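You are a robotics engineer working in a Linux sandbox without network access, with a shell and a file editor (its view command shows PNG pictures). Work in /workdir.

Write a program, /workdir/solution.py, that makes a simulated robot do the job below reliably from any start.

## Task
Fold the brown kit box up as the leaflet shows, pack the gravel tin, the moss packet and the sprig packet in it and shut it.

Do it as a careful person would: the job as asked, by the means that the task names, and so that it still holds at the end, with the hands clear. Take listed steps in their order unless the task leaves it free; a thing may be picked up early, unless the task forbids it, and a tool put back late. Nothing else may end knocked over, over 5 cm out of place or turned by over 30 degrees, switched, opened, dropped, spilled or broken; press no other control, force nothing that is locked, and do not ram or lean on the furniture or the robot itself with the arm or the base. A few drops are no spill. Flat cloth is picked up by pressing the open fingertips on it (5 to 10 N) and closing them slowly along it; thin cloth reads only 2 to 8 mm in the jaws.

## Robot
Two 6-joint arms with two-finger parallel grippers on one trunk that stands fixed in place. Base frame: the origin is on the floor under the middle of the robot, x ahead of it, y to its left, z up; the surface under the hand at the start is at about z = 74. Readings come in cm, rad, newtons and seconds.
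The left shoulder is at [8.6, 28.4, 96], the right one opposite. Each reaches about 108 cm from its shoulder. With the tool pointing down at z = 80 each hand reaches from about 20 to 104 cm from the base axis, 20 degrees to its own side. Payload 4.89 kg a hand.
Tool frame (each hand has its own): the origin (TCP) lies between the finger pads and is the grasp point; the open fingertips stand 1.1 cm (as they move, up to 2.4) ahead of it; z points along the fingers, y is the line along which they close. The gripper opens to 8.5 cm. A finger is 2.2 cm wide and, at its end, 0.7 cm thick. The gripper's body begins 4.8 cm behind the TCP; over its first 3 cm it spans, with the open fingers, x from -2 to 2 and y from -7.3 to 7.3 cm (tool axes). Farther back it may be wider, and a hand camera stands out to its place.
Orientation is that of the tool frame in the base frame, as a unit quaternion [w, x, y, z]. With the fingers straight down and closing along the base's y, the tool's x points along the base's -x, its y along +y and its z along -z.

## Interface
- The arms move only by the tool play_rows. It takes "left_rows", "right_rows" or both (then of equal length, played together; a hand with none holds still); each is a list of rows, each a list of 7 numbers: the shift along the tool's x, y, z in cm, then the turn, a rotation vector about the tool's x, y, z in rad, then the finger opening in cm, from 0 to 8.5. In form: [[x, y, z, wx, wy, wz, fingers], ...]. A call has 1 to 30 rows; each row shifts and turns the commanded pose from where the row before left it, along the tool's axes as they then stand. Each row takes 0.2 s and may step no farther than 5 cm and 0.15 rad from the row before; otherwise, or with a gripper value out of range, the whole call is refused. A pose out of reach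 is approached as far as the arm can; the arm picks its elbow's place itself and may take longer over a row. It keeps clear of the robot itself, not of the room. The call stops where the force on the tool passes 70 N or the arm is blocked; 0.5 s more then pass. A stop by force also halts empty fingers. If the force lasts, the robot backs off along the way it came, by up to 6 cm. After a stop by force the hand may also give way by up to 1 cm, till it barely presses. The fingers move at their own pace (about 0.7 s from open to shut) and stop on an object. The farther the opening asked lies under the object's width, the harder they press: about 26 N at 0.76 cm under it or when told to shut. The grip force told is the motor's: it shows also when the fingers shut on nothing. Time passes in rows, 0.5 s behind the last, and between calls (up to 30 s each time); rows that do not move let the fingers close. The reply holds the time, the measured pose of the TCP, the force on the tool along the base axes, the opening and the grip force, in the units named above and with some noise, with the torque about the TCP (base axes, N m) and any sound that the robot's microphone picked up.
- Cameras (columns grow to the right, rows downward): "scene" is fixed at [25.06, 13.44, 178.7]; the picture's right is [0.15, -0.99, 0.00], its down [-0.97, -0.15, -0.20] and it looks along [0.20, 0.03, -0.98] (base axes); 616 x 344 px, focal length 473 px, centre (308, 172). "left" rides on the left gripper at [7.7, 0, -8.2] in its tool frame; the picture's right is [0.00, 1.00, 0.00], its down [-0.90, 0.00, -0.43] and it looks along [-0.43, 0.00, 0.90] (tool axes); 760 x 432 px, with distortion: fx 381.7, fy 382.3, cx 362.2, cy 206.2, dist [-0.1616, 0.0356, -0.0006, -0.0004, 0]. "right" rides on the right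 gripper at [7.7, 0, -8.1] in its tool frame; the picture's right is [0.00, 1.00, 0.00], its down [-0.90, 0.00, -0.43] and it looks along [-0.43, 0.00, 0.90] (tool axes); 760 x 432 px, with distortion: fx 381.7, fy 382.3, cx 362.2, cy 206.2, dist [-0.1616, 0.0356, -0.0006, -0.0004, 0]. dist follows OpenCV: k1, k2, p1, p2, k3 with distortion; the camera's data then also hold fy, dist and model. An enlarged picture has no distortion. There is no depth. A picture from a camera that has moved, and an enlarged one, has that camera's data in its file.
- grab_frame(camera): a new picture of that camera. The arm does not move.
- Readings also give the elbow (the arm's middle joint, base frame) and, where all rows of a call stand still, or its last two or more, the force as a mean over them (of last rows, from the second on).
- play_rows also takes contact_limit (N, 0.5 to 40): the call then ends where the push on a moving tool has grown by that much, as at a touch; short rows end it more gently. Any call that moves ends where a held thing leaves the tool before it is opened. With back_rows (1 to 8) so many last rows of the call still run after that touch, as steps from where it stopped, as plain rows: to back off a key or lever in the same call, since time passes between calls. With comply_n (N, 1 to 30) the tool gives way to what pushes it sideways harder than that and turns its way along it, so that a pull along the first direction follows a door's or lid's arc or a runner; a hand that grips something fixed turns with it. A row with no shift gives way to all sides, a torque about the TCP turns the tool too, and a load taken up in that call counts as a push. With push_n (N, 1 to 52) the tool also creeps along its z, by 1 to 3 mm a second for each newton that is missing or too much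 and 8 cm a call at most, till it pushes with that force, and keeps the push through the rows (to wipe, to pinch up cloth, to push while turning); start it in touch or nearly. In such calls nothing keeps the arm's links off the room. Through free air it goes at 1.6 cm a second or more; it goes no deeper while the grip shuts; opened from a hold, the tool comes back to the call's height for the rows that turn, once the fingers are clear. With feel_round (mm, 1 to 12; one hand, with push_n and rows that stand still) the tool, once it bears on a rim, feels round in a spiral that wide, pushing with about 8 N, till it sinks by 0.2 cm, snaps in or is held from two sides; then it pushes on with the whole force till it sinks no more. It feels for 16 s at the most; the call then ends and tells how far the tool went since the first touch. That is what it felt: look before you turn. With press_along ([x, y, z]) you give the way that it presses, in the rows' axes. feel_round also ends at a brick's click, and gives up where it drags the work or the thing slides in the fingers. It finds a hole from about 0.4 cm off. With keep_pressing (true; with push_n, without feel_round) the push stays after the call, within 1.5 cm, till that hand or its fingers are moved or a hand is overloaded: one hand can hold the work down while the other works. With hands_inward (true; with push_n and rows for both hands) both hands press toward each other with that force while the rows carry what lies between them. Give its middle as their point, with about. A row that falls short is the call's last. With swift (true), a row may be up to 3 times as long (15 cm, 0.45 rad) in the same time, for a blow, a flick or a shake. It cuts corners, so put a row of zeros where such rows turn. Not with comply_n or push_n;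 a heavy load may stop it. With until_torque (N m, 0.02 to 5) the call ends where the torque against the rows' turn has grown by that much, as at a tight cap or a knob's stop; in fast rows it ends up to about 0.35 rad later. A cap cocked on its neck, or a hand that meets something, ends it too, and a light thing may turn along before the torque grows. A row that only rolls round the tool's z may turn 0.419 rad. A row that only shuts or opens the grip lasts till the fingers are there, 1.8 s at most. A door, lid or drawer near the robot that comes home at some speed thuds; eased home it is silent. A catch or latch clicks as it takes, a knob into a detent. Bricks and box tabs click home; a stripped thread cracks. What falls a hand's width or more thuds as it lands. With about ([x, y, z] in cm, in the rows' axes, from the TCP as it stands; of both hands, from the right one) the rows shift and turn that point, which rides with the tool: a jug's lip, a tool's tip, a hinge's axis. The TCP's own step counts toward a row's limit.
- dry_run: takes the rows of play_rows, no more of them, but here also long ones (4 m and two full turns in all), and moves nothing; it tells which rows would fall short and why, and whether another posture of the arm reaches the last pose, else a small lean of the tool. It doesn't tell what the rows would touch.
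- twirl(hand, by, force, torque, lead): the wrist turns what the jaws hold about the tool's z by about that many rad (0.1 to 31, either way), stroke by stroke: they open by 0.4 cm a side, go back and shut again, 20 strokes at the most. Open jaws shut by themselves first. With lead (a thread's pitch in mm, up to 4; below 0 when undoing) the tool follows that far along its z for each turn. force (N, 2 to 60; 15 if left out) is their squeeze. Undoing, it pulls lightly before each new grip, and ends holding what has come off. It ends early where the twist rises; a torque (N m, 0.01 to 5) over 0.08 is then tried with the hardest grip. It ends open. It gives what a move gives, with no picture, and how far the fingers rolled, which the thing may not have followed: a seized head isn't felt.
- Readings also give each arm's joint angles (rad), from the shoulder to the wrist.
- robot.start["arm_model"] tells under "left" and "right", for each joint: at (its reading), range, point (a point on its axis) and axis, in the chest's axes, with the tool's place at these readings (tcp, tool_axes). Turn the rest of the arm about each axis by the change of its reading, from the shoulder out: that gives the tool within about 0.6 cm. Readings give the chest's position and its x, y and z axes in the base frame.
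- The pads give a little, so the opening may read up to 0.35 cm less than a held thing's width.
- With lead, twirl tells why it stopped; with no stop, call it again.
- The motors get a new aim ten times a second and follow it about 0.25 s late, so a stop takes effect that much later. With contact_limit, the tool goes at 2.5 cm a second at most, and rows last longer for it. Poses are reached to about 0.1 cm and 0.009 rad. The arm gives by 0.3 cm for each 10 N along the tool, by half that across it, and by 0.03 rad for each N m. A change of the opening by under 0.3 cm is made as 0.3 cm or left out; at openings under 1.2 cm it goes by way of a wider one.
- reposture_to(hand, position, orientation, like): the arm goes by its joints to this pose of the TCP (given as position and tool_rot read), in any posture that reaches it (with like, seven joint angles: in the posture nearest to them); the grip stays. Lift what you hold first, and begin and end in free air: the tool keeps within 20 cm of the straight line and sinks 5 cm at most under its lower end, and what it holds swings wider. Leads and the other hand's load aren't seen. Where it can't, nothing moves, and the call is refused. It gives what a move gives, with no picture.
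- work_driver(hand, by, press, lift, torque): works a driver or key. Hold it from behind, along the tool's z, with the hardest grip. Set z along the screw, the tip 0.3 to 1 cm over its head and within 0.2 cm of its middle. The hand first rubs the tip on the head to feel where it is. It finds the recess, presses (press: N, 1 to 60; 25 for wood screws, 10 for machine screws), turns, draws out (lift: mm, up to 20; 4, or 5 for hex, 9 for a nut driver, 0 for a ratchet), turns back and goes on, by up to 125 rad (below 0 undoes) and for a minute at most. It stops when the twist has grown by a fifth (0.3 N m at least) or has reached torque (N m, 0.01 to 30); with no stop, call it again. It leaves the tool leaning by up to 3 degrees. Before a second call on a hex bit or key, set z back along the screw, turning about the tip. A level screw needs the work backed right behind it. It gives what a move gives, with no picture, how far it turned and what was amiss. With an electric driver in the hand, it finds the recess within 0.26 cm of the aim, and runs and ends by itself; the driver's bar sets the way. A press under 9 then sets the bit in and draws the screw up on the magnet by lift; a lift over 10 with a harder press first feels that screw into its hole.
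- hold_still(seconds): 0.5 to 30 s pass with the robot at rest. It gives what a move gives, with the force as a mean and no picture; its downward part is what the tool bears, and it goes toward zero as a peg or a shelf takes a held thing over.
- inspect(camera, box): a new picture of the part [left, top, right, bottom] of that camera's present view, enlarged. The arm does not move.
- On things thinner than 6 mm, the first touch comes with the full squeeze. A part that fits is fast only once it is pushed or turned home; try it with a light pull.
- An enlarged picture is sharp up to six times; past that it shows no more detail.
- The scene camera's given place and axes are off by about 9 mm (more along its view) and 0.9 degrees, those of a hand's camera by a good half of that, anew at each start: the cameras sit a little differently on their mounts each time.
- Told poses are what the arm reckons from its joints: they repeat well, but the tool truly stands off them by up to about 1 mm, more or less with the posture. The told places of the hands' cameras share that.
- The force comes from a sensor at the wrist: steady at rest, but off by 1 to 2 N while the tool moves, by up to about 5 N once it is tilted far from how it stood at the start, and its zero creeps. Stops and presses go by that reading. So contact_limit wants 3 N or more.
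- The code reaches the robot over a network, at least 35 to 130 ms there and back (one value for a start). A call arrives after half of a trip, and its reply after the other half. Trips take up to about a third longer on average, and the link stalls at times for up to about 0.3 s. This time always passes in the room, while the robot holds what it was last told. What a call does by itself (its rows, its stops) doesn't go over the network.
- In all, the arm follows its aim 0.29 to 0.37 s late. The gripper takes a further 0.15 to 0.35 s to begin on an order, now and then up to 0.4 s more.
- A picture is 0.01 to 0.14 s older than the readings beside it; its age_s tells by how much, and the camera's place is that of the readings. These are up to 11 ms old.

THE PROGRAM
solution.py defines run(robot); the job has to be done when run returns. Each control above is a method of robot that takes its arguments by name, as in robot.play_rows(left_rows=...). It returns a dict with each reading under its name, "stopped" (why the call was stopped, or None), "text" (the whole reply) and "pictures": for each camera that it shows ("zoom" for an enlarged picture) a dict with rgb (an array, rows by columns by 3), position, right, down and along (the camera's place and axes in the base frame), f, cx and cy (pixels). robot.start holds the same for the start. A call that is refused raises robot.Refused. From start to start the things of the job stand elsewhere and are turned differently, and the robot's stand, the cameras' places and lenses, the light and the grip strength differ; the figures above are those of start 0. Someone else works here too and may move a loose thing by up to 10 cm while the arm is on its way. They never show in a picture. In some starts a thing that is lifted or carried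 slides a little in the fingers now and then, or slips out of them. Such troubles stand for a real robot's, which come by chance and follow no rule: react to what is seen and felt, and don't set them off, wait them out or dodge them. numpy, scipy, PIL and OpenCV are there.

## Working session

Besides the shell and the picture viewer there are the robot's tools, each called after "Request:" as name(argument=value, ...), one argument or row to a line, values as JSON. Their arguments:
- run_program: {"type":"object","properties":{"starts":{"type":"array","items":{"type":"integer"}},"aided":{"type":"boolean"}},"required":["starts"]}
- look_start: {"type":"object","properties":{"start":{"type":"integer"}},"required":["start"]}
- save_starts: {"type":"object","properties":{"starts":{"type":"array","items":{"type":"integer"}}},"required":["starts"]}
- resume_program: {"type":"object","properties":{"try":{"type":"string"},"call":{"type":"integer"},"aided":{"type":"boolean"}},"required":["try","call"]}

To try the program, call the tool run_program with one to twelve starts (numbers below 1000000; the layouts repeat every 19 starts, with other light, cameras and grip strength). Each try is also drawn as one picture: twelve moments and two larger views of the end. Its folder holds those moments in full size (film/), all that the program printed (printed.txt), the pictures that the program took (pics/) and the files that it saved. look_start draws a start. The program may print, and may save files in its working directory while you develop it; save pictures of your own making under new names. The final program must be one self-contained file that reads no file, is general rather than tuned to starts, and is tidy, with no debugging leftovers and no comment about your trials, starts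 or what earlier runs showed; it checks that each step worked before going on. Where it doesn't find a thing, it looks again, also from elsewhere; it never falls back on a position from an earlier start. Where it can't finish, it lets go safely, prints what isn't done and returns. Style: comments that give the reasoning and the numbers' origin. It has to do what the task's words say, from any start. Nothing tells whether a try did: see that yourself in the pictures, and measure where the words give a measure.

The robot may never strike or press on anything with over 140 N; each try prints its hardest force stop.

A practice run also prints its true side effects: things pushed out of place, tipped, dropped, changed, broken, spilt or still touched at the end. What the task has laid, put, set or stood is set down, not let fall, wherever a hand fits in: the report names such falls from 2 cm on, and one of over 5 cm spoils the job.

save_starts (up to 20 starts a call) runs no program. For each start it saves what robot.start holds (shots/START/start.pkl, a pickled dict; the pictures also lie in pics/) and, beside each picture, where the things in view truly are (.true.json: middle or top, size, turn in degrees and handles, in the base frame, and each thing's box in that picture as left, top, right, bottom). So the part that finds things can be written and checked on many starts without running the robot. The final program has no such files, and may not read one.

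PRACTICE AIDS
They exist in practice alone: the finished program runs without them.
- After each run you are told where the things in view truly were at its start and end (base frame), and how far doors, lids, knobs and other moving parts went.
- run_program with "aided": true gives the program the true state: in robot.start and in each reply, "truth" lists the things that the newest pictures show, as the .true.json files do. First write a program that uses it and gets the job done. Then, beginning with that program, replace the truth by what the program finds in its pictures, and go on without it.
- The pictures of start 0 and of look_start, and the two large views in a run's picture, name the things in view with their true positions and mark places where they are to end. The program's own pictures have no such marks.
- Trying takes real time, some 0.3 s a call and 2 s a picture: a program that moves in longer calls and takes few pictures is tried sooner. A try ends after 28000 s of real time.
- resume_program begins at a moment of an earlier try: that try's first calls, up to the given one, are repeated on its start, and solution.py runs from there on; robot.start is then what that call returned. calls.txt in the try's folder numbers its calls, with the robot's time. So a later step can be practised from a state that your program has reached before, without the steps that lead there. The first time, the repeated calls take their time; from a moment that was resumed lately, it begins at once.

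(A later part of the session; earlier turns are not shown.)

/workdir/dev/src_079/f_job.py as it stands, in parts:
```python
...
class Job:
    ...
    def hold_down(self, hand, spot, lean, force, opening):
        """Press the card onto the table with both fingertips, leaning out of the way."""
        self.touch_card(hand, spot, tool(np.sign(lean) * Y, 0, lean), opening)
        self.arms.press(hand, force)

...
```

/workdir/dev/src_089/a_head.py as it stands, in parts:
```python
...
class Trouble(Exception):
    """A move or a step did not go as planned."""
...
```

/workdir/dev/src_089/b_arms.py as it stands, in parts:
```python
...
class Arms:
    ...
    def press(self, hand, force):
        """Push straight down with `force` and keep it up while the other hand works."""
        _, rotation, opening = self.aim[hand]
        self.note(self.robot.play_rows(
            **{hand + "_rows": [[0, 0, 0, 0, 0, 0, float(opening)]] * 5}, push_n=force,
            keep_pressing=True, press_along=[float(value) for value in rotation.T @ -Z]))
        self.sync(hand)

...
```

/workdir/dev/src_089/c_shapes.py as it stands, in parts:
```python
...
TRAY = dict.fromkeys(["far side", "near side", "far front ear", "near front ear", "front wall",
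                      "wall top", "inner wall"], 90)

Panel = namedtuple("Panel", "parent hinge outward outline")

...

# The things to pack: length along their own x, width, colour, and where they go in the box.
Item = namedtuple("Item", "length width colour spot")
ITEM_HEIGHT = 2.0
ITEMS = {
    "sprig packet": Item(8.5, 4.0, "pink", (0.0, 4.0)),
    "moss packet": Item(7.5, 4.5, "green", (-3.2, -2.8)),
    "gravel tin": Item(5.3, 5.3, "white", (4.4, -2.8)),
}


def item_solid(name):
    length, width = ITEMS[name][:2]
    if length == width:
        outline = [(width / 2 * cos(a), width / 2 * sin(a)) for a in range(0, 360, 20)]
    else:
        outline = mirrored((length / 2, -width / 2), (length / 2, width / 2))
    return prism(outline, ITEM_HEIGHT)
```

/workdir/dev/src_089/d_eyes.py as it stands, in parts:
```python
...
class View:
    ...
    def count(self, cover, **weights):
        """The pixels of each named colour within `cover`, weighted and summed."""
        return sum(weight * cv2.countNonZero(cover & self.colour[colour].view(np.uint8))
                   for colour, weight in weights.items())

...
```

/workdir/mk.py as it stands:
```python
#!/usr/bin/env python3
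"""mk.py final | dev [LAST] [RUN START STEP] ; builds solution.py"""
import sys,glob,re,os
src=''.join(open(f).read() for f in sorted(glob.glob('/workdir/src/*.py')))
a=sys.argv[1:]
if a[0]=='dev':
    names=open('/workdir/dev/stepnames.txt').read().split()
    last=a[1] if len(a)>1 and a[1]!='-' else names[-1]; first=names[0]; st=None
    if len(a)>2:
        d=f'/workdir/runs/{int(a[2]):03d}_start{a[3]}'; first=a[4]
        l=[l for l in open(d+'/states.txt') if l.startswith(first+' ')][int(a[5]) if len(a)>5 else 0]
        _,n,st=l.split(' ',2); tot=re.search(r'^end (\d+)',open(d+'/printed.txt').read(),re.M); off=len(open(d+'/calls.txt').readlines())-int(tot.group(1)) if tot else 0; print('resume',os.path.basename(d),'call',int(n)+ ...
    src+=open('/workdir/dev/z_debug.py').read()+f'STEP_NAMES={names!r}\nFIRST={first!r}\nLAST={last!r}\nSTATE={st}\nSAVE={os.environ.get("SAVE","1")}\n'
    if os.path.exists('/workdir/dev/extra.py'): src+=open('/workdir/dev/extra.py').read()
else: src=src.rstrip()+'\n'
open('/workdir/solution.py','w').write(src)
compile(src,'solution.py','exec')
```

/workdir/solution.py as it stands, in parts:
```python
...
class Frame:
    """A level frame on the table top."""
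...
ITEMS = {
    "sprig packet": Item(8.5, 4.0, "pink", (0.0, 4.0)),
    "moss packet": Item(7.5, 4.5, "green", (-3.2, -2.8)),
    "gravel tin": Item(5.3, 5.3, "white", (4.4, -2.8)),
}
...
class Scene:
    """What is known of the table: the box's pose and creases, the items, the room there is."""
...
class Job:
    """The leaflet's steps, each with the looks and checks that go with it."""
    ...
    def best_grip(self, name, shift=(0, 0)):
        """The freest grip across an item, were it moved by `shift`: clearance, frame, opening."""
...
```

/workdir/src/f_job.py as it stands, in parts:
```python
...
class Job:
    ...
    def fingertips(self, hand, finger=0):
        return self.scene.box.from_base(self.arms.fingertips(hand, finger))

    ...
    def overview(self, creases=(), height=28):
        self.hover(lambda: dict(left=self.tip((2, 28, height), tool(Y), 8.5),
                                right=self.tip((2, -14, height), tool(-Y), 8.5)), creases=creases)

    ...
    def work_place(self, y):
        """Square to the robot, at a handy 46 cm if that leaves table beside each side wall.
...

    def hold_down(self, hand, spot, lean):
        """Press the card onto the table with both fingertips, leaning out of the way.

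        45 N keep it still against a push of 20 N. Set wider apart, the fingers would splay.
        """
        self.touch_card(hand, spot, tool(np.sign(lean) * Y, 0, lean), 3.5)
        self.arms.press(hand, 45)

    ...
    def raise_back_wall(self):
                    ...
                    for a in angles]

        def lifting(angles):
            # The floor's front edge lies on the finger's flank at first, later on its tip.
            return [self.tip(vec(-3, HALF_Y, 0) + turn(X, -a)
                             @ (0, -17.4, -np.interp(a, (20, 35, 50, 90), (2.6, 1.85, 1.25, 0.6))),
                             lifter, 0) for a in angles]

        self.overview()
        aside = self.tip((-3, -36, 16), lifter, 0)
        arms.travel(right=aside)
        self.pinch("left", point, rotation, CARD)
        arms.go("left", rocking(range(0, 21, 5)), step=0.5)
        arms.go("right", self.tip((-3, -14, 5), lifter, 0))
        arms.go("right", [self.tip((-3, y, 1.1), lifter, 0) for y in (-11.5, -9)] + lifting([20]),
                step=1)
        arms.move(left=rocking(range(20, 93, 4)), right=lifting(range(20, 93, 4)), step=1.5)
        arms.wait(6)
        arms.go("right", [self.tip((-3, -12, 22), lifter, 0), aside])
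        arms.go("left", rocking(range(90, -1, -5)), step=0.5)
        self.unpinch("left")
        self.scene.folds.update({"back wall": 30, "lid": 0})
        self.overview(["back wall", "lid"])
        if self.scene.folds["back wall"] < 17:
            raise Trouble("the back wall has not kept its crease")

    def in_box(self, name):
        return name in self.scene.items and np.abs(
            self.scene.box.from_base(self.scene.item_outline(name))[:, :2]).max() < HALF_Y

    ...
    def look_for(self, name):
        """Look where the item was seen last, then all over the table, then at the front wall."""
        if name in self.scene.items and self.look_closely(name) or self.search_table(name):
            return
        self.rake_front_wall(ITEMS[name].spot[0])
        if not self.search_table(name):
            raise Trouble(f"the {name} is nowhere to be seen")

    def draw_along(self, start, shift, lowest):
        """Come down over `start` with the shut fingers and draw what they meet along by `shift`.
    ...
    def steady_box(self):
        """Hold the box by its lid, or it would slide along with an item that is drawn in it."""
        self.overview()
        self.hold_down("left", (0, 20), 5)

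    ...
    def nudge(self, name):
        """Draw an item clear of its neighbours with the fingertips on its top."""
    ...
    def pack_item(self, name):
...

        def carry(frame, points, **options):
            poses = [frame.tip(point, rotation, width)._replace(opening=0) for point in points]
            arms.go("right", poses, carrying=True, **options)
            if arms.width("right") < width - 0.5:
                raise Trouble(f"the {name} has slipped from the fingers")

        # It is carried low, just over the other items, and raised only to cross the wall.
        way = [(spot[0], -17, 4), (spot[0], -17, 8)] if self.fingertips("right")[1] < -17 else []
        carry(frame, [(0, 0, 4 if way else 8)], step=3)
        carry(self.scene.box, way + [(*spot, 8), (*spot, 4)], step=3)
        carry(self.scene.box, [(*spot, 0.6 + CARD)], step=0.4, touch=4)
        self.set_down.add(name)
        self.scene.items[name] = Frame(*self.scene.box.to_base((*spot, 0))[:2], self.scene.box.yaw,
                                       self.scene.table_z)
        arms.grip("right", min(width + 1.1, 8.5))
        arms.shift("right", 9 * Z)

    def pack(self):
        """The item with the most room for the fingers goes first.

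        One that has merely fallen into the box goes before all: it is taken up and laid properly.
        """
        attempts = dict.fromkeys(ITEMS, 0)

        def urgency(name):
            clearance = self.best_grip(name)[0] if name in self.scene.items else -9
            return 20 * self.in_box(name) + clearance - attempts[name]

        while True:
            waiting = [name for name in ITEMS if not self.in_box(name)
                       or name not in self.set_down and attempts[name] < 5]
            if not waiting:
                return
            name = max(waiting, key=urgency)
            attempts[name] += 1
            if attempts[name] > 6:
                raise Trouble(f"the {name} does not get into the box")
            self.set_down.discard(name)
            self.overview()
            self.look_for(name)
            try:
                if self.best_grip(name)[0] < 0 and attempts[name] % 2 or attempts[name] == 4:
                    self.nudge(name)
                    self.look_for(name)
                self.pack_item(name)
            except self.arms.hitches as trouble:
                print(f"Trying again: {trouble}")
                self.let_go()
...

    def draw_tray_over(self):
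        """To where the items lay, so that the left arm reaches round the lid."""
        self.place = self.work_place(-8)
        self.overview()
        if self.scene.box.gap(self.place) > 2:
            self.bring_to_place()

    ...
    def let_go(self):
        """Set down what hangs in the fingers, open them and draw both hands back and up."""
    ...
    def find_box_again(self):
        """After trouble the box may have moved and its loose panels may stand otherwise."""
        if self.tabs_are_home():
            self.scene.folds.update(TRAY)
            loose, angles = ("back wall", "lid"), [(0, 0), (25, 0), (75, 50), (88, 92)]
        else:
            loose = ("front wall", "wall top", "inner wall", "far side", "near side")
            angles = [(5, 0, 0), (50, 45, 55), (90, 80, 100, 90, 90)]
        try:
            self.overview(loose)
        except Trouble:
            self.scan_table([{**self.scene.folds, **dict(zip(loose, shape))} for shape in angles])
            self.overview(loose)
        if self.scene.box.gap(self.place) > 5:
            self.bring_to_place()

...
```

```bash
cd /workdir; grep -vE "fit_box| hold$" runs/091_start19/log.txt | cut -c1-140 | awk '/^ 19[0-9]|^ 2[0-9][0-9]/{p=1} p' | grep -vE "find_item (sprig|gravel)" | head -62; grep -h "^==" -A1 runs/090_start*/log.txt | head -0; for s in 19 20 21 22 23 24 25 26 27 28 29 30; do echo -n "$s: "; grep -B1 -E "^== (fold_back_ears|roll_front_wall|shut)" runs/090_start$s/log.txt | grep -oE " w[0-9.]+" | tr '\n' ' '; echo; done
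```

```text
 191   706 play r[-17.69 -34.76  39.87] w8.52 F[0 1 1]
   #86 find_item moss packet [ 36.71 -18.88  28.  ] err [ -8.59 -34.28  31.  ] 
 194   710 play r[-17.01  -0.65  40.  ] w8.52 F[0 1 1]
   #89 find_item moss packet [ 36.71 -18.88  28.  ] err [ -8.59 -34.28  31.  ] 
 197   714 play l[ 1.9  27.99 27.98] w8.52 F[0 1 0] r[  2.   -14.05  27.96] w8.52 F[0 1 2]
 201   718 play l[ 0.14 20.01  8.94] w3.48 F[0 0 0]
 203   723 play l[-0.04 20.03  1.62] w3.48 F[0 1 0]
 204   725 play l[-0.03 20.01  0.45] w3.48 F[1 0 1] STOP touch
 205   727 play l[ 0.03 20.02  0.31] w3.96 F[-5 -3 44]
 206   734 play r[-3.27 -7.41 10.02] w0.00 F[0 1 1]
 208   740 play r[-3.29 -7.31  4.82] w0.00 F[0 1 2] STOP touch
 209   741 play r[-3.28 -7.36  4.81] w0.00 F[-2  1  4]
 210   744 play r[-3.27 -2.57  4.66] w0.00 F[0 1 1]
 211   746 play r[-3.21 -2.52 12.68] w0.00 F[-1  1  1]
 212   747 play r[-3.17 -7.42 10.04] w0.00 F[0 1 1]
 214   753 play r[-3.21 -7.44  3.4 ] w0.00 F[0 1 2]
 215   754 play r[-3.19 -7.47  3.19] w0.00 F[0 1 2]
 216   758 play r[-3.22 -2.67  3.15] w0.00 F[0 1 1]
 217   759 play r[-3.16 -2.61 11.14] w0.00 F[0 1 0]
 218   765 play r[ -3.19 -11.2    9.96] w0.00 F[0 1 2]
 220   771 play r[ -3.23 -11.14   3.3 ] w0.00 F[-1  1  2]
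 221   772 play r[ -3.19 -11.26   3.17] w0.00 F[-1  1  2]
 222   776 play r[ -3.22 -16.03   3.17] w0.00 F[0 1 1]
 223   777 play r[ -3.21 -16.06  11.16] w0.00 F[0 1 0]
 225   780 play r[ -3.16 -16.06  11.2 ] w3.00 F[0 1 0]
 226   782 play r[ -3.14 -16.1   19.17] w3.00 F[0 1 0]
 227   783 play r[ -3.14 -16.04  26.04] w3.00 F[0 1 0]
 228   786 play l[ 0.17 20.06 -0.15] w6.12 F[ 0 -1 20]
 229   788 play l[-0.06 20.71  6.66] w5.60 F[0 0 0] STOP stopped in row 2 (left hand): the held thing left the tool; the comman
 230   789 play l[ 0.01 20.65  8.59] w5.60 F[0 0 0]
 231   791 play l[ 0.   20.61 25.93] w5.60 F[0 1 0]
 234   796 play r[ -3.08 -22.05  40.09] w8.52 F[0 2 0]
   #93 find_item moss packet [45.76 18.91 -5.  ] err [ 0.16  0.21 -2.  ] 
 237   800 play r[-3.16 -3.32 13.97] w8.52 F[0 1 1]
   #96 find_item moss packet [45.83 18.79 -3.  ] err [0.23 0.09 0.  ] 
 240   805 play l[ 2.18 28.   27.94] w8.48 F[0 0 0] r[  2.04 -14.05  28.04] w8.52 F[0 1 0]
 244   810 play r[-3.04 -3.45 13.9 ] w8.52 F[-1  1  1]
   #100 find_item moss packet [45.78 18.8  -4.  ] err [ 0.18  0.1  -1.  ] 
 247   812 play r[-3.19 -3.39  8.02] w5.84 F[0 1 1]
 249   817 play r[-3.17 -3.32  1.18] w5.84 F[-1  2  2]
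 250   820 play r[-3.17 -3.34  0.94] w4.40 F[-1  1  2]
 251   821 play r[-3.15 -3.37  8.1 ] w4.40 F[0 1 0]
 252   822 play r[-3.25 -2.81  4.12] w4.40 F[0 2 1]
 253   825 play r[-3.23 -2.8   0.96] w4.40 F[0 2 1]
 254   826 play r[-3.23 -2.79  1.15] w5.52 F[0 2 2]
 255   828 play r[-3.24 -2.77 10.13] w5.52 F[0 1 1]
 256   830 play r[-3.23 -2.75 14.01] w8.52 F[0 1 1]
   #103 find_item moss packet [45.79 19.5  -2.  ] err [0.29 0.1  0.  ] 
 259   834 play l[ 2.01 27.95 27.96] w8.48 F[0 0 0] r[  2.09 -13.93  28.11] w8.52 F[0 2 1]
 263   839 play r[  0.96 -37.    14.05] w8.52 F[0 2 1]
   #107 find_item moss packet [45.79 19.5  -2.  ] err [0.29 0.1  0.  ] 
 266   842 play r[  1.05 -36.96   7.93] w7.80 F[-1  1  2]
 268   847 play r[  1.22 -36.92   0.73] w7.80 F[0 1 2]
 269   850 play r[  1.23 -36.93   0.13] w5.28 F[0 1 2]
 270   851 play r[  1.19 -36.94   3.93] w5.28 F[0 2 0]
 271   854 play r[  4.45 -10.52   8.05] w5.28 F[0 1 0]
 272   856 play r[  4.53 -10.54   8.95] w8.52 F[0 1 1]
 274   859 play r[  4.47 -10.61  18.92] w8.52 F[0 2 1]
 278   863 play r[  4.45 -10.6   18.94] w8.52 F[0 1 1]
 279   864 play r[  4.42 -10.62  26.97] w8.52 F[0 2 0]
 280   865 play r[  4.42 -10.62  26.98] w8.52 F[0 2 0]
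 281   868 play r[  1.12 -36.95  14.1 ] w8.52 F[0 2 1]
19:  w3.48  w3.48  w3.48 
20:  w3.38  w3.38  w3.38 
21:  w3.35  w3.35  w3.40 
22:  w3.53  w3.44  w3.44 
23:  w3.51  w3.47  w3.47 
24:  w3.39  w3.53  w3.39 
25:  w3.43  w3.43  w3.43 
26:  w3.53  w3.43  w3.46 
27:  w3.46  w3.38  w3.38 
28:  w3.44  w3.44  w3.40 
29:  w3.43  w3.48  w3.41 
30:  w3.52  w3.40  w3.40 
```

```bash
cd /workdir; ls runs/064_start0 runs/091_start19 | grep -v pkl | tr '\n' ' '; echo; cat runs/064_start0/printed.txt | cut -c1-200; awk '/^== pack/{p=1} /^== draw/{p=0} p' runs/064_start0/log.txt | grep -vE "fit_box| hold$|find_item" | cut -c1-120 | head -50; awk '/^== pack/{p=1} /^== draw/{p=0} p' runs/086_start18/log.txt | grep -vE "fit_box| hold$|find_item (moss|grav)" | cut -c1-120 | grep -A22 "left the"
```

```text
runs/064_start0: calls.txt film film.png log.txt pics printed.txt solution.py states.txt  runs/091_start19: calls.txt film film.png log.txt pics printed.txt solution.py states.txt 
TROUBLE stopped in row 4 (right hand): the held thing left the tool; the commanded pose is now the measured one
end 93 calls 432 s sim, 117 s real  NS=88 FS=91 NFE=90 FFE=90 NBE=83 FBE=87 FW=90 WT=76 IW=102 BW=30 LID=-2 FWG=1
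== pack call 53 NS=88 FS=91 NFE=90 FFE=90 NBE=83 FBE=87 FW=90 WT=76 IW=102 BW=30 LID=-2 FWG=1
  54   369 play l[ 2.14 28.04 28.07] w8.51 F[0 0 0] r[  2.02 -15.95  28.12] w8.51 F[ 0 -1  0]
  58   371 play l[ 2.13 34.02 25.09] w8.51 F[0 0 1]
  59   374 play r[ -7.76 -41.76  14.16] w8.51 F[0 0 0]
  62   377 play r[ -7.84 -41.55   5.18] w7.04 F[ 0 -1  1]
  63   379 play r[ -7.84 -41.55   1.04] w7.04 F[-1  0  0]
  64   381 play r[ -7.83 -41.53   1.13] w4.44 F[0 0 0]
  65   383 play r[ -7.8  -41.55   8.29] w4.44 F[-1  0  0]
  66   386 play r[-3.3  -2.8   8.14] w4.44 F[-1  0  0]
  67   391 play r[-3.26 -2.85  1.4 ] w4.44 F[0 0 1] STOP touch
  68   392 play r[-3.26 -2.84  1.58] w5.52 F[ 0 -1  0]
  69   393 play r[-3.28 -2.87 10.57] w5.52 F[0 0 0]
  70   395 play r[-3.17 -2.84 13.96] w8.51 F[-1 -1  0]
  73   398 play r[ 21.73 -24.05  13.99] w8.51 F[0 0 0]
  76   402 play r[ 21.81 -23.87   5.02] w6.51 F[ 0 -1  0]
  77   404 play r[ 21.82 -23.84   0.85] w6.51 F[ 0 -1  0]
  78   407 play r[ 21.79 -23.85   0.93] w3.91 F[ 0 -1  0]
  79   408 play r[ 21.86 -23.87   8.  ] w3.91 F[ 0 -1  0]
  80   411 play r[-0.06  4.04  8.03] w3.91 F[-1 -1  0]
  81   416 play r[0.01 4.01 1.21] w3.91 F[ 0 -1  1] STOP touch
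  82   417 play r[0.01 4.01 1.37] w5.04 F[0 0 0]
  83   418 play r[-0.1   4.   10.37] w5.04 F[-1  0  0]
  84   420 play r[-0.09  3.96 14.  ] w8.51 F[0 0 0]
  87   424 play r[  4.59 -37.04  13.87] w8.51 F[-1  0  0]
  90   426 play r[  4.07 -37.09   4.93] w7.84 F[0 0 0]
  91   429 play r[  4.08 -37.09   0.72] w7.84 F[0 0 0]
  92   431 play r[  4.06 -37.09   0.9 ] w5.29 F[0 0 0]
  93   432 play r[  4.11 -37.07   7.81] w4.37 F[0 0 0] STOP stopped in row 4 (right hand): the held thing left the tool;
!! trouble in pack : stopped in row 4 (right hand): the held thing left the tool; the commanded pose is now the measured
 225   468 play r[-0.28 -4.88  7.65] w0.00 F[0 0 0] STOP stopped in row 20 (right hand): the held thing left the tool; t
 227   471 play r[-0.28 -4.88  7.71] w2.99 F[ 0  0 -1]
 228   472 play r[-0.34 -4.79 15.64] w2.99 F[0 0 0]
 229   474 play r[-0.27 -4.85 26.04] w2.99 F[ 0  0 -1]
 230   476 play r[  0.75 -36.39  14.1 ] w8.50 F[0 0 0]
   #34 find_item sprig packet [39.09 10.81  1.  ] err [0.09 0.31 0.  ] 
 233   479 play r[ -4.21 -19.22  17.96] w8.50 F[2 0 0]
   #37 find_item sprig packet [39.07 10.65  0.  ] err [ 0.07  0.15 -1.  ] 
 236   484 play l[ 2.04 27.98 27.99] w8.53 F[-1  0  0] r[  1.96 -13.97  27.95] w8.50 F[0 0 0]
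 240   489 play r[ 26.06 -27.19  14.11] w8.50 F[0 0 0]
   #41 find_item sprig packet [39.07 10.65  0.  ] err [ 0.07  0.15 -1.  ] 
 243   492 play r[ 23.88 -26.71   8.05] w7.81 F[1 0 0]
 245   497 play r[ 23.87 -26.67   0.79] w7.81 F[1 0 0]
 246   499 play r[ 23.87 -26.67   0.15] w5.29 F[0 0 1]
 247   500 play r[ 23.86 -26.68   0.84] w5.29 F[ 1  0 -1]
 248   505 play r[ 4.39 -2.82  4.18] w5.29 F[0 1 0]
 249   507 play r[ 4.33 -2.81  1.08] w5.29 F[1 0 0]
 250   509 play r[ 4.33 -2.82  1.33] w6.44 F[0 0 0]
 251   510 play r[ 4.33 -2.84 10.25] w6.44 F[1 0 0]
 252   512 play r[ 4.39 -2.91 14.21] w8.53 F[ 1  0 -1]
   #44 find_item sprig packet [39.02 10.54  1.  ] err [0.02 0.04 0.  ] 
 255   517 play l[ 2.03 27.98 27.97] w8.53 F[-1  0 -1] r[  1.96 -13.92  27.94] w8.53 F[0 0 0]
 259   521 play r[ -0.19 -12.5   14.07] w8.53 F[1 0 0]
```

```bash
cd /workdir; python3 - <<'E'
p='src/f_job.py'
s=open(p).read()
def rep(a,b,n=1):
    global s
    assert s.count(a)==n,(a,s.count(a)); s=s.replace(a,b)
rep('def hold_down(self, hand, spot, lean):','def hold_down(self, hand, spot, lean, force=45):')
rep('self.arms.press(hand, 45)','self.arms.press(hand, force)')
rep('''        self.overview()
        self.hold_down("left", (0, 20), 5)''','''        self.overview(BACK)
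        self.hold_down("left", (0, 20), 5, force=15)''')
rep('self.overview(["back wall", "lid"])','self.overview(BACK)',2)
rep('''            self.overview()
            self.look_for(name)''','''            self.overview(BACK)
            self.look_for(name)''')
rep('''        self.place = self.work_place(-8)
        self.overview()''','''        self.place = self.work_place(-8)
        self.overview(BACK)''')
rep('loose, angles = ("back wall", "lid"), [','loose, angles = BACK, [')
rep('''        way = [(spot[0], -17, 4), (spot[0], -17, 8)] if self.fingertips("right")[1] < -17 else []
        carry(frame, [(0, 0, 4 if way else 8)], step=3)
        carry(self.scene.box, way + [(*spot, 8), (*spot, 4)], step=3)
''','''        height, way = 4, [(spot[0], -17, 4), (spot[0], -17, 8), (spot[0], -3, 8)]
        if self.in_box(name):
            way = []
        elif self.fingertips("right")[1] > -17:
            height, way = 8, way[2:]
        carry(frame, [(0, 0, height)], step=3)
        carry(self.scene.box, way + [(*spot, 4)], step=3)
''')
open(p,'w').write(s)
p='src/c_shapes.py'
s=open(p).read()
rep('''"wall top", "inner wall"], 90)
''','''"wall top", "inner wall"], 90)
BACK = ("back wall", "lid")  # the two that stay loose until the box is shut
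''')
open(p,'w').write(s)
E
sed "s/DROPS/{19:dict(sprig=[-9.3],moss=[-8.0],gravel=[-10.5]),20:dict(sprig=[-10.5],moss=[-9.2],gravel=[-8]),22:dict(sprig=[-8],moss=[-10.5],gravel=[-9.2])}/" dev/xp_drop2.txt | dev/xpm.py 90 pack 19,20,22
```

```text
resume 090_start19 call 191 191 412.2 s grab_frame
resume 090_start20 call 189 189 397.0 s grab_frame
resume 090_start22 call 189 189 407.3 s grab_frame
```

Request:
resume_program(
  try="090_start20",
  call=189,
  aided=true,
)

```text
start 20: the program ran to its end; ended at 892 s after 350 calls; force stops 0; side effects: none; picture: runs/092_start20/film.png
truly, at the start (base frame, cm): brown kit box middle [39.5, 20.8, 74.1], turned 13.0 degrees; gravel tin middle [27.6, -5.4, 75.0], turned -50.0 degrees; brown kit box inside top [39.4, 21.0, 74.3], turned 13.0 degrees; moss packet middle [38.3, -8.5, 75.0], turned -53.0 degrees; sprig packet middle [56.5, -13.7, 75.0], turned -90.0 degrees; leaflet middle [73.6, 33.7, 87.3], turned -98.0 degrees; brown kit box right side middle [51.0, 23.6, 74.1], turned to 0.0 degrees (shut 90.0, open 0.0); brown kit box right back ear middle [48.1, 35.5, 74.1], turned to 0.0 degrees (shut 90.0, open 0.0); brown kit box inner wall middle [43.7, 3.1, 74.1], turned to -0.0 degrees (shut 90.0, open 0.0); brown kit box right front ear middle [53.8, 11.6, 74.1], turned to -0.0 degrees (shut 90.0, open 0.0); brown kit box wall top middle [43.0, 5.9, 74.1], turned to -0.0 degrees (shut 90.0, open 0.0); brown kit box back wall middle [36.6, 32.8, 74.1], turned to -0.0 degrees (shut 90.0, open 0.0); brown kit box right lid wing middle [44.3, 47.1, 74.1], turned to 0.0 degrees (shut 90.0, open 0.0); brown kit box front wall middle [42.3, 8.8, 74.1], turned to -0.0 degrees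 (shut 90.0, open 0.0); brown kit box lid middle [33.9, 44.3, 74.1], turned to 0.0 degrees (shut 90.0, open 0.0); brown kit box left front ear middle [30.8, 6.2, 74.1], turned to -0.0 degrees (shut 90.0, open 0.0)
truly, at the end (base frame, cm): brown kit box middle [44.0, 23.5, 74.1], turned 1.0 degrees; gravel tin middle [48.0, 20.2, 75.3], turned 79.0 degrees; brown kit box inside top [44.0, 23.7, 74.3], turned 1.0 degrees; moss packet middle [40.4, 20.5, 75.3], turned 0.0 degrees; sprig packet middle [43.9, 27.4, 75.3], turned 1.0 degrees; brown kit box wall top middle [44.0, 14.2, 79.4], turned to 92.2 degrees (shut 90.0, open 0.0); brown kit box inner wall middle [44.0, 14.6, 76.8], turned to 87.0 degrees (shut 90.0, open 0.0); brown kit box right side middle [53.1, 23.6, 76.8], turned to 89.8 degrees (shut 90.0, open 0.0); brown kit box left side middle [34.8, 23.4, 76.8], turned to 89.5 degrees (shut 90.0, open 0.0); brown kit box front wall middle [44.0, 13.8, 76.8], turned to 89.5 degrees (shut 90.0, open 0.0); brown kit box right front ear middle [50.3, 14.2, 76.8], turned to 89.6 degrees (shut 90.0, open 0.0); brown kit box left front ear middle [37.8, 14.1, 76.8], turned to 89.6 degrees (shut 90.0, open 0.0); brown kit box right back ear middle [50.1, 33.1, 76.8], turned to 86.8 degrees (shut 90.0, open 0.0); brown kit box left back ear middle [37.6, 32.9, 76.8], turned to 87.8 degrees (shut 90.0, open 0.0); brown kit box back wall middle [43.8, 35.8, 74.2], turned to 0.8 degrees (shut 90.0, open 0.0); brown kit box lid middle [43.7, 47.6, 74.2], turned to -1.0 degrees (shut 90.0, open 0.0)
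truly, parts that move: brown kit box right side turns from 90 (shut) to 0 (open) degrees: 0 at the start, 0 to 129.7 on the way, 89.8 at the end; brown kit box right back ear turns from 90 (shut) to 0 (open) degrees: 0 at the start, 0 to 149.5 on the way, 86.8 at the end; brown kit box inner wall turns from 90 (shut) to 0 (open) degrees: -0 at the start, -0.1 to 108.5 on the way, 87 at the end; brown kit box right front ear turns from 90 (shut) to 0 (open) degrees: -0 at the start, -0 to 138.4 on the way, 89.6 at the end; brown kit box wall top turns from 90 (shut) to 0 (open) degrees: -0 at the start, -0 to 97.2 on the way, 92.2 at the end; brown kit box back wall turns from 90 (shut) to 0 (open) degrees: -0 at the start, -0.1 to 90.7 on the way, 0.8 at the end; brown kit box right lid wing turns from 90 (shut) to 0 (open) degrees: 0 at the start, 0 to 0.4 on the way, 0.4 at the end; brown kit box front wall turns from 90 (shut) to 0 (open) degrees: -0 at the start, -0 to 91 on the way, 89.5 at the end
start 20
dropped sprig packet -10.5 (array([  0.61, -12.27,   2.03]), 1.0, 90)
Trying again: test drop
   rake_front_wall (array([  0.91, -18.94,   1.03]), 3.0, 180)
dropped moss packet -9.2 (array([-3.03, -7.08,  2.53]), -1.0, 90)
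Trying again: test drop
   rake_front_wall (array([-2.92, -3.67,  1.33]), -1.0, 180)
dropped gravel tin -8 (array([ 4.16, -3.35,  1.33]), 48.0, 180)
Trying again: test drop
The box is folded, packed and shut.
sprig packet (array([-0.02,  4.01,  1.33]), 1.0, 180) True
moss packet (array([-3.61, -2.85,  1.33]), 0.0, 180) True
gravel tin (array([ 3.99, -3.24,  1.33]), 79.0, 180) True
end 350  NS=90 FS=90 NFE=90 FFE=90 NBE=88 FBE=87 FW=90 WT=92 IW=87
```

Request:
resume_program(
  try="090_start22",
  call=189,
  aided=true,
)

```text
start 22: the program ran to its end; ended at 971 s after 356 calls; force stops 0; side effects: none; picture: runs/093_start22/film.png
truly, at the start (base frame, cm): brown kit box middle [42.6, 21.5, 74.1], turned 0.0 degrees; gravel tin middle [31.8, -11.2, 75.0], turned -170.0 degrees; brown kit box inside top [42.6, 21.7, 74.3], turned 0.0 degrees; moss packet middle [42.3, -6.9, 75.0], turned -5.0 degrees; sprig packet middle [63.5, -7.7, 75.0], turned 9.0 degrees; brown kit box right back ear middle [54.4, 33.8, 74.1], turned to 0.0 degrees (shut 90.0, open 0.0); brown kit box back wall middle [42.6, 33.8, 74.1], turned to -0.0 degrees (shut 90.0, open 0.0); brown kit box right side middle [54.4, 21.5, 74.1], turned to 0.0 degrees (shut 90.0, open 0.0); brown kit box right lid wing middle [53.3, 46.0, 74.1], turned to 0.0 degrees (shut 90.0, open 0.0); brown kit box lid middle [42.6, 45.6, 74.1], turned to 0.0 degrees (shut 90.0, open 0.0); brown kit box inner wall middle [42.6, 3.2, 74.1], turned to -0.0 degrees (shut 90.0, open 0.0); leaflet middle [75.3, 36.8, 87.3], turned -91.0 degrees; brown kit box right front ear middle [54.4, 9.3, 74.1], turned to -0.0 degrees (shut 90.0, open 0.0); brown kit box wall top middle [42.6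, 6.2, 74.1], turned to -0.0 degrees (shut 90.0, open 0.0); brown kit box left back ear middle [30.8, 33.8, 74.1], turned to 0.0 degrees (shut 90.0, open 0.0); brown kit box front wall middle [42.6, 9.2, 74.1], turned to -0.0 degrees (shut 90.0, open 0.0)
truly, at the end (base frame, cm): brown kit box middle [46.7, 22.1, 74.1], turned 0.0 degrees; gravel tin middle [51.2, 19.5, 75.3], turned -159.0 degrees; brown kit box inside top [46.7, 22.3, 74.3], turned 0.0 degrees; moss packet middle [43.4, 19.5, 75.3], turned 0.0 degrees; sprig packet middle [46.5, 26.2, 75.3], turned 1.0 degrees; brown kit box wall top middle [46.8, 12.7, 79.4], turned to 93.5 degrees (shut 90.0, open 0.0); brown kit box right side middle [55.9, 22.2, 76.8], turned to 89.8 degrees (shut 90.0, open 0.0); brown kit box left side middle [37.5, 22.0, 76.8], turned to 89.6 degrees (shut 90.0, open 0.0); brown kit box inner wall middle [46.8, 13.1, 76.8], turned to 85.7 degrees (shut 90.0, open 0.0); brown kit box front wall middle [46.8, 12.4, 76.8], turned to 89.5 degrees (shut 90.0, open 0.0); brown kit box left back ear middle [40.4, 31.5, 76.8], turned to 87.9 degrees (shut 90.0, open 0.0); brown kit box right back ear middle [52.9, 31.6, 76.8], turned to 86.5 degrees (shut 90.0, open 0.0); brown kit box left front ear middle [40.6, 12.7, 76.8], turned to 89.6 degrees (shut 90.0, open 0.0); brown kit box right front ear middle [53.0, 12.8, 76.8], turned to 89.6 degrees (shut 90.0, open 0.0); brown kit box back wall middle [46.6, 34.4, 74.2], turned to 0.2 degrees (shut 90.0, open 0.0); brown kit box lid middle [46.5, 46.2, 74.2], turned to -0.3 degrees (shut 90.0, open 0.0)
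truly, parts that move: brown kit box right back ear turns from 90 (shut) to 0 (open) degrees: 0 at the start, -0.1 to 148.7 on the way, 86.5 at the end; brown kit box back wall turns from 90 (shut) to 0 (open) degrees: -0 at the start, -0.1 to 90.5 on the way, 0.2 at the end; brown kit box right side turns from 90 (shut) to 0 (open) degrees: 0 at the start, 0 to 131.5 on the way, 89.8 at the end; brown kit box right lid wing turns from 90 (shut) to 0 (open) degrees: 0 at the start, 0 to 0.2 on the way, 0.2 at the end; brown kit box lid turns from 90 (shut) to 0 (open) degrees: 0 at the start, -2.5 to 1.4 on the way, -0.3 at the end; brown kit box inner wall turns from 90 (shut) to 0 (open) degrees: -0 at the start, -0 to 108.7 on the way, 85.7 at the end; brown kit box right front ear turns from 90 (shut) to 0 (open) degrees: -0 at the start, -0 to 138.9 on the way, 89.6 at the end; brown kit box wall top turns from 90 (shut) to 0 (open) degrees: -0 at the start, -0 to 96.8 on the way, 93.5 at the end
start 22
dropped sprig packet -8 (array([-0.04, -7.06,  2.31]), 0.0, 90)
Trying again: test drop
   rake_front_wall (array([-0.05, -4.57,  1.31]), 2.0, 180)
Trying again: stopped in row 9 (right hand): the held thing left the tool; the commanded pose is now the measured one
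dropped gravel tin -9.2 (array([ 4.39, -7.55,  2.91]), -179.0, 84)
Trying again: test drop
   rake_front_wall (array([ 4.42, -3.53,  1.31]), 170.0, 180)
Trying again: a finger has landed on something beside the moss packet
   nudge (array([ -4.47, -15.71,   1.01]), 0.0, 0)
Trying again: the moss packet is not between the fingers
   nudge (array([-12.38, -14.92,   1.01]), 0.0, 0)
The box is folded, packed and shut.
sprig packet (array([-0.2 ,  3.97,  1.31]), 1.0, 180) True
moss packet (array([-3.37, -2.7 ,  1.31]), 0.0, 0) True
gravel tin (array([ 4.43, -2.78,  1.31]), -159.0, 180) True
end 356  NS=90 FS=90 NFE=90 FFE=90 NBE=88 FBE=86 FW=90 WT=94 IW=86
```

```bash
cd /workdir; grep -vE "fit_box| hold$|find_item (sprig|gravel)" runs/093_start22/log.txt | cut -c1-130 > /tmp/l.txt; n=$(grep -n "left the tool" /tmp/l.txt | grep " r\[" | head -1 | cut -d: -f1); sed -n "$((n-2)),$((n+10))p" /tmp/l.txt; echo ...; tail -78 /tmp/l.txt | head -66
```

```text
 130   619 play r[ -4.48 -28.84   0.31] w4.37 F[0 0 1]
 131   620 play r[ -4.52 -28.86   4.04] w4.37 F[0 0 0]
 132   622 play r[ -3.21 -10.51   7.91] w3.29 F[0 0 0] STOP stopped in row 9 (right hand): the held thing left the tool; the comma
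 134   626 play r[ -3.22 -10.55   7.86] w3.01 F[1 0 0]
 135   627 play r[ -3.22 -10.55  15.87] w3.01 F[0 0 0]
 136   628 play r[ -3.24 -10.5   26.04] w3.01 F[0 0 0]
 137   631 play r[ -4.56 -28.81  14.09] w8.53 F[0 0 0]
   #57 find_item moss packet [43.55  8.65  1.  ] err [0.05 0.35 1.  ] 
 140   634 play r[ -7.39 -20.55  18.02] w8.53 F[0 0 0]
   #60 find_item moss packet [43.52  8.6   0.  ] err [0.02 0.3  0.  ] 
 143   638 play l[ 2.05 28.01 28.03] w8.53 F[ 0  0 -1] r[  1.97 -13.96  28.05] w8.53 F[0 0 0]
 147   643 play r[-15.06 -33.27  13.99] w8.53 F[0 0 0]
   #64 find_item moss packet [43.67  8.6   0.  ] err [0.17 0.3  0.  ] 
...
 230   785 play l[ 0.07 20.7   8.01] w5.05 F[ 1  0 -1]
 231   787 play l[ 0.08 20.66 25.97] w5.05 F[ 1  0 -1]
 234   791 play r[ -1.77 -22.19  39.97] w8.53 F[ 0 -1  0]
   #101 find_item moss packet [43.51  8.54  0.  ] err [0.01 0.24 0.  ] 
 237   795 play r[ 4.45 -3.11 13.91] w8.53 F[0 0 0]
   #104 find_item moss packet [43.51  8.59  0.  ] err [0.01 0.29 0.  ] 
 240   800 play l[ 2.11 27.91 28.03] w8.53 F[ 1  0 -1] r[  1.87 -14.    28.05] w8.53 F[0 0 0]
 244   805 play r[ 4.66 -3.35 13.97] w8.53 F[0 0 0]
   #108 find_item moss packet [43.5   8.58  0.  ] err [0.   0.28 0.  ] 
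 247   808 play r[ 4.58 -3.3   8.  ] w6.63 F[0 0 1]
 249   813 play r[ 4.61 -3.29  1.09] w6.63 F[0 0 1]
 250   816 play r[ 4.62 -3.29  0.82] w5.27 F[0 0 1]
 251   817 play r[ 4.58 -3.31  3.99] w5.27 F[ 0  0 -1]
 252   819 play r[ 4.46 -2.8   3.96] w5.27 F[ 0  0 -1]
 253   821 play r[ 4.47 -2.78  0.89] w5.27 F[ 0 -1  0]
 254   823 play r[ 4.46 -2.78  1.13] w6.35 F[ 0 -1  0]
 255   824 play r[ 4.39 -2.85 10.11] w6.35 F[0 0 0]
 256   826 play r[ 4.42 -2.82 14.01] w8.53 F[0 0 0]
   #111 find_item moss packet [43.49  8.62  0.  ] err [-0.01  0.32  0.  ] 
 259   830 play l[ 2.02 28.02 27.95] w8.53 F[ 1  1 -1] r[  2.02 -13.89  28.08] w8.53 F[0 0 0]
 263   836 play r[ -3.47 -13.57  14.01] w8.53 F[1 0 1]
   #115 find_item moss packet [43.58  8.58  0.  ] err [0.08 0.28 0.  ] 
 266   838 play r[ -3.23 -13.71   7.94] w7.04 F[0 0 1]
 268   841 play r[ -3.25 -13.67   5.54] w7.04 F[ 0 -1  3] STOP touch
 270   844 play r[ -3.25 -13.69   6.05] w8.53 F[1 0 0]
 271   846 play r[ -3.22 -13.72  14.02] w8.53 F[0 0 0]
 272   847 play r[ -3.2  -13.65  26.01] w8.53 F[0 0 0]
 273   849 play r[ -3.24 -13.58  14.02] w8.53 F[0 0 0]
   #118 find_item moss packet [43.63  8.54  0.  ] err [0.13 0.24 0.  ] 
 276   853 play l[ 2.01 28.02 27.95] w8.53 F[ 0  1 -1] r[  2.07 -14.02  27.96] w8.53 F[ 0 -1  0]
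 280   858 play r[ -3.29 -13.74  14.02] w8.53 F[ 1 -1  0]
   #122 find_item moss packet [43.61  8.56  0.  ] err [0.11 0.26 0.  ] 
 283   863 play r[ -3.45 -14.11   9.94] w0.00 F[0 0 0]
 285   870 play r[ -3.48 -14.12   2.01] w0.00 F[1 0 1] STOP touch
 286   871 play r[ -3.48 -14.11   2.  ] w0.00 F[0 0 3]
 287   873 play r[ -4.66 -16.01   2.02] w0.00 F[2 2 5]
 288   874 play r[ -4.75 -16.18   9.83] w0.00 F[0 0 0]
 290   878 play r[ -4.74 -16.17   9.88] w3.01 F[0 0 0]
 291   879 play r[ -4.73 -16.22  17.95] w3.01 F[0 0 0]
 292   880 play r[ -4.73 -16.23  25.94] w3.01 F[0 0 0]
 295   884 play r[ -3.19 -13.68  13.98] w8.53 F[0 0 1]
   #125 find_item moss packet [42.47  6.74  0.  ] err [0.07 0.24 0.  ] 
 298   887 play r[ -4.39 -15.37   8.  ] w5.83 F[0 0 0]
 300   892 play r[ -4.41 -15.48   1.11] w5.83 F[ 0 -1  1] STOP touch
 301   894 play r[ -4.4  -15.47   0.65] w0.00 F[0 0 0]
 303   898 play r[ -4.4  -15.47   0.7 ] w3.01 F[0 0 0]
 304   899 play r[ -4.41 -15.5    8.72] w3.01 F[0 0 0]
 305   901 play r[ -4.41 -15.54  25.97] w3.01 F[ 0 -1  0]
 306   902 play r[ -4.3  -15.5   14.02] w8.53 F[0 0 0]
   #128 find_item moss packet [42.47  6.74  0.  ] err [ 9.17 -0.46  0.  ] 
 309   905 play r[ -8.52 -22.42  17.9 ] w8.53 F[0 0 0]
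   #131 find_item moss packet [33.36  7.37  0.  ] err [0.06 0.17 0.  ] 
 312   908 play r[-19.56 -14.77  28.04] w8.53 F[ 0 -1  0]
   #134 find_item moss packet [33.38  7.39  0.  ] err [0.08 0.19 0.  ] 
 315   913 play l[ 2.01 28.01 27.95] w8.53 F[ 1  1 -1] r[  2.01 -14.01  27.98] w8.53 F[0 0 0]
 319   918 play r[-13.48 -14.79  13.93] w8.53 F[0 0 1]
   #138 find_item moss packet [33.44  7.4   0.  ] err [0.14 0.2  0.  ] 
 322   921 play r[-12.92 -14.7    9.99] w0.00 F[0 0 0]
 324   929 play r[-12.91 -14.66   2.04] w0.00 F[1 0 1] STOP touch
 325   930 play r[-12.92 -14.66   2.03] w0.00 F[0 0 3]
 326   932 play r[-10.53 -14.7    2.  ] w0.00 F[-3  0  7]
 327   933 play r[-10.5  -14.72   9.83] w0.00 F[0 1 0]
 329   937 play r[-10.52 -14.71   9.93] w3.01 F[0 0 0]
 330   938 play r[-10.51 -14.68  17.89] w3.01 F[0 0 0]
 331   940 play r[-10.49 -14.67  26.  ] w3.01 F[0 0 0]
 334   942 play r[-13.4  -14.76  14.05] w8.53 F[0 0 1]
```

```bash
cd /workdir; ./mk.py final; python3 - <<'E'
import glob,re,sys
sys.path.insert(0,'.')
from solution import *
seen={}
for d in sorted(glob.glob('runs/0[789]*_start*'),reverse=True):
    s=int(d.split('start')[1])%19
    try: l=[l for l in open(d+'/states.txt') if l.startswith('pack ')][0]
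    except Exception: continue
    st=eval(l.split(' ',2)[2])
    if s in seen or len(st['items'])<3 or st['set_down']: continue
    j=Job.__new__(Job); S=j.scene=Scene(); S.table_z=st['table_z']; S.box=Frame(*st['box']); S.folds=st['folds']; S.items={k:Frame(*v) for k,v in st['items'].items()}
    o=[]
    for n in ('gravel tin','moss packet','sprig packet'):
        c,f,op=j.best_grip(n); o.append(f'{c:.1f}/{op-ITEMS[n].width:.1f}'); del S.items[n]
    seen[s]=o
for s in sorted(seen): print(s,seen[s])
E
```

```text
0 ['0.5/2.5', '0.5/2.5', '0.5/2.5']
1 ['0.5/2.5', '0.5/2.5', '0.5/2.5']
2 ['0.5/2.5', '0.5/2.5', '0.5/2.5']
3 ['0.5/2.5', '0.5/2.5', '0.5/2.5']
4 ['0.5/2.5', '0.5/2.5', '0.5/2.5']
5 ['0.5/2.5', '0.5/2.5', '0.5/2.5']
6 ['0.5/2.5', '0.5/2.5', '0.5/2.5']
7 ['0.5/2.5', '0.5/2.5', '0.5/2.5']
8 ['0.5/2.5', '0.5/2.5', '0.5/2.5']
9 ['0.5/2.5', '0.5/2.5', '0.5/2.5']
10 ['0.5/2.5', '0.5/2.5', '0.5/2.5']
11 ['0.5/2.5', '0.5/2.5', '0.5/2.5']
12 ['0.5/2.5', '0.5/2.5', '0.5/2.5']
13 ['0.5/2.5', '0.5/2.5', '0.5/2.5']
14 ['0.5/2.5', '0.5/2.5', '0.5/2.5']
15 ['0.5/2.5', '0.5/2.5', '0.5/2.5']
16 ['0.5/2.5', '0.5/2.5', '0.5/2.5']
17 ['0.5/2.5', '0.5/2.5', '0.5/2.5']
18 ['0.5/2.5', '0.5/2.5', '0.5/2.5']
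```

```bash
cd /workdir; python3 - <<'E'
p='src/f_job.py'
s=open(p).read()
def rep(a,b,n=1):
    global s
    assert s.count(a)==n,(a,s.count(a)); s=s.replace(a,b)
old=s[s.index('    def pack(self):'):s.index('    def draw_tray_over(')]
new='''    def pack(self):
        """In the task's order. An item that has merely fallen in is taken up and laid properly."""
        for name in ITEMS:
            for attempt in range(6):
                if name in self.set_down and self.in_box(name):
                    break
                self.set_down.discard(name)
                self.overview(BACK)
                self.look_for(name)
                # After three misses, something unseen may be in the fingers' way.
                if self.best_grip(name)[0] < 0 or attempt == 3:
                    self.nudge(name)
                    self.look_for(name)
                try:
                    self.pack_item(name)
                except self.arms.hitches as trouble:
                    print(f"Trying again: {trouble}")
                    self.let_go()
                self.look_for(name)
            if not self.in_box(name):
                raise Trouble(f"the {name} does not get into the box")

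'''
s=s.replace(old,new)
rep('''        if self.in_box(name):
            self.steady_box()
        self.draw_along(item.origin + 0.5 * shift / np.linalg.norm(shift), shift, 1.5)
        self.let_go()
''','''        with suppress(*self.arms.hitches):  # the grip is worth trying all the same
            if self.in_box(name):
                self.steady_box()
            self.draw_along(item.origin + 0.5 * shift / np.linalg.norm(shift), shift, 1.5)
        self.let_go()
''')
open(p,'w').write(s)
p='src/c_shapes.py'
s=open(p).read()
old=s[s.index('# The things to pack'):s.index('def item_solid')]
new='''# The things to pack: length along their own x, width, colour, and where they go in the box.
# The box fills from the back, and each spot leaves the opened fingers room at the walls.
Item = namedtuple("Item", "length width colour spot")
ITEM_HEIGHT = 2.0
ITEMS = {
    "gravel tin": Item(5.3, 5.3, "white", (4.4, 3.0)),
    "moss packet": Item(7.5, 4.5, "green", (-3.2, 3.0)),
    "sprig packet": Item(8.5, 4.0, "pink", (0.0, -3.5)),
}


'''
s=s.replace(old,new)
open(p,'w').write(s)
E
grep -n "for name in ITEMS" src/*.py
```

```text
src/e_scene.py:139:        return [name for name in ITEMS if self.find_item(views, name)]
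src/f_job.py:598:        for name in ITEMS:
```

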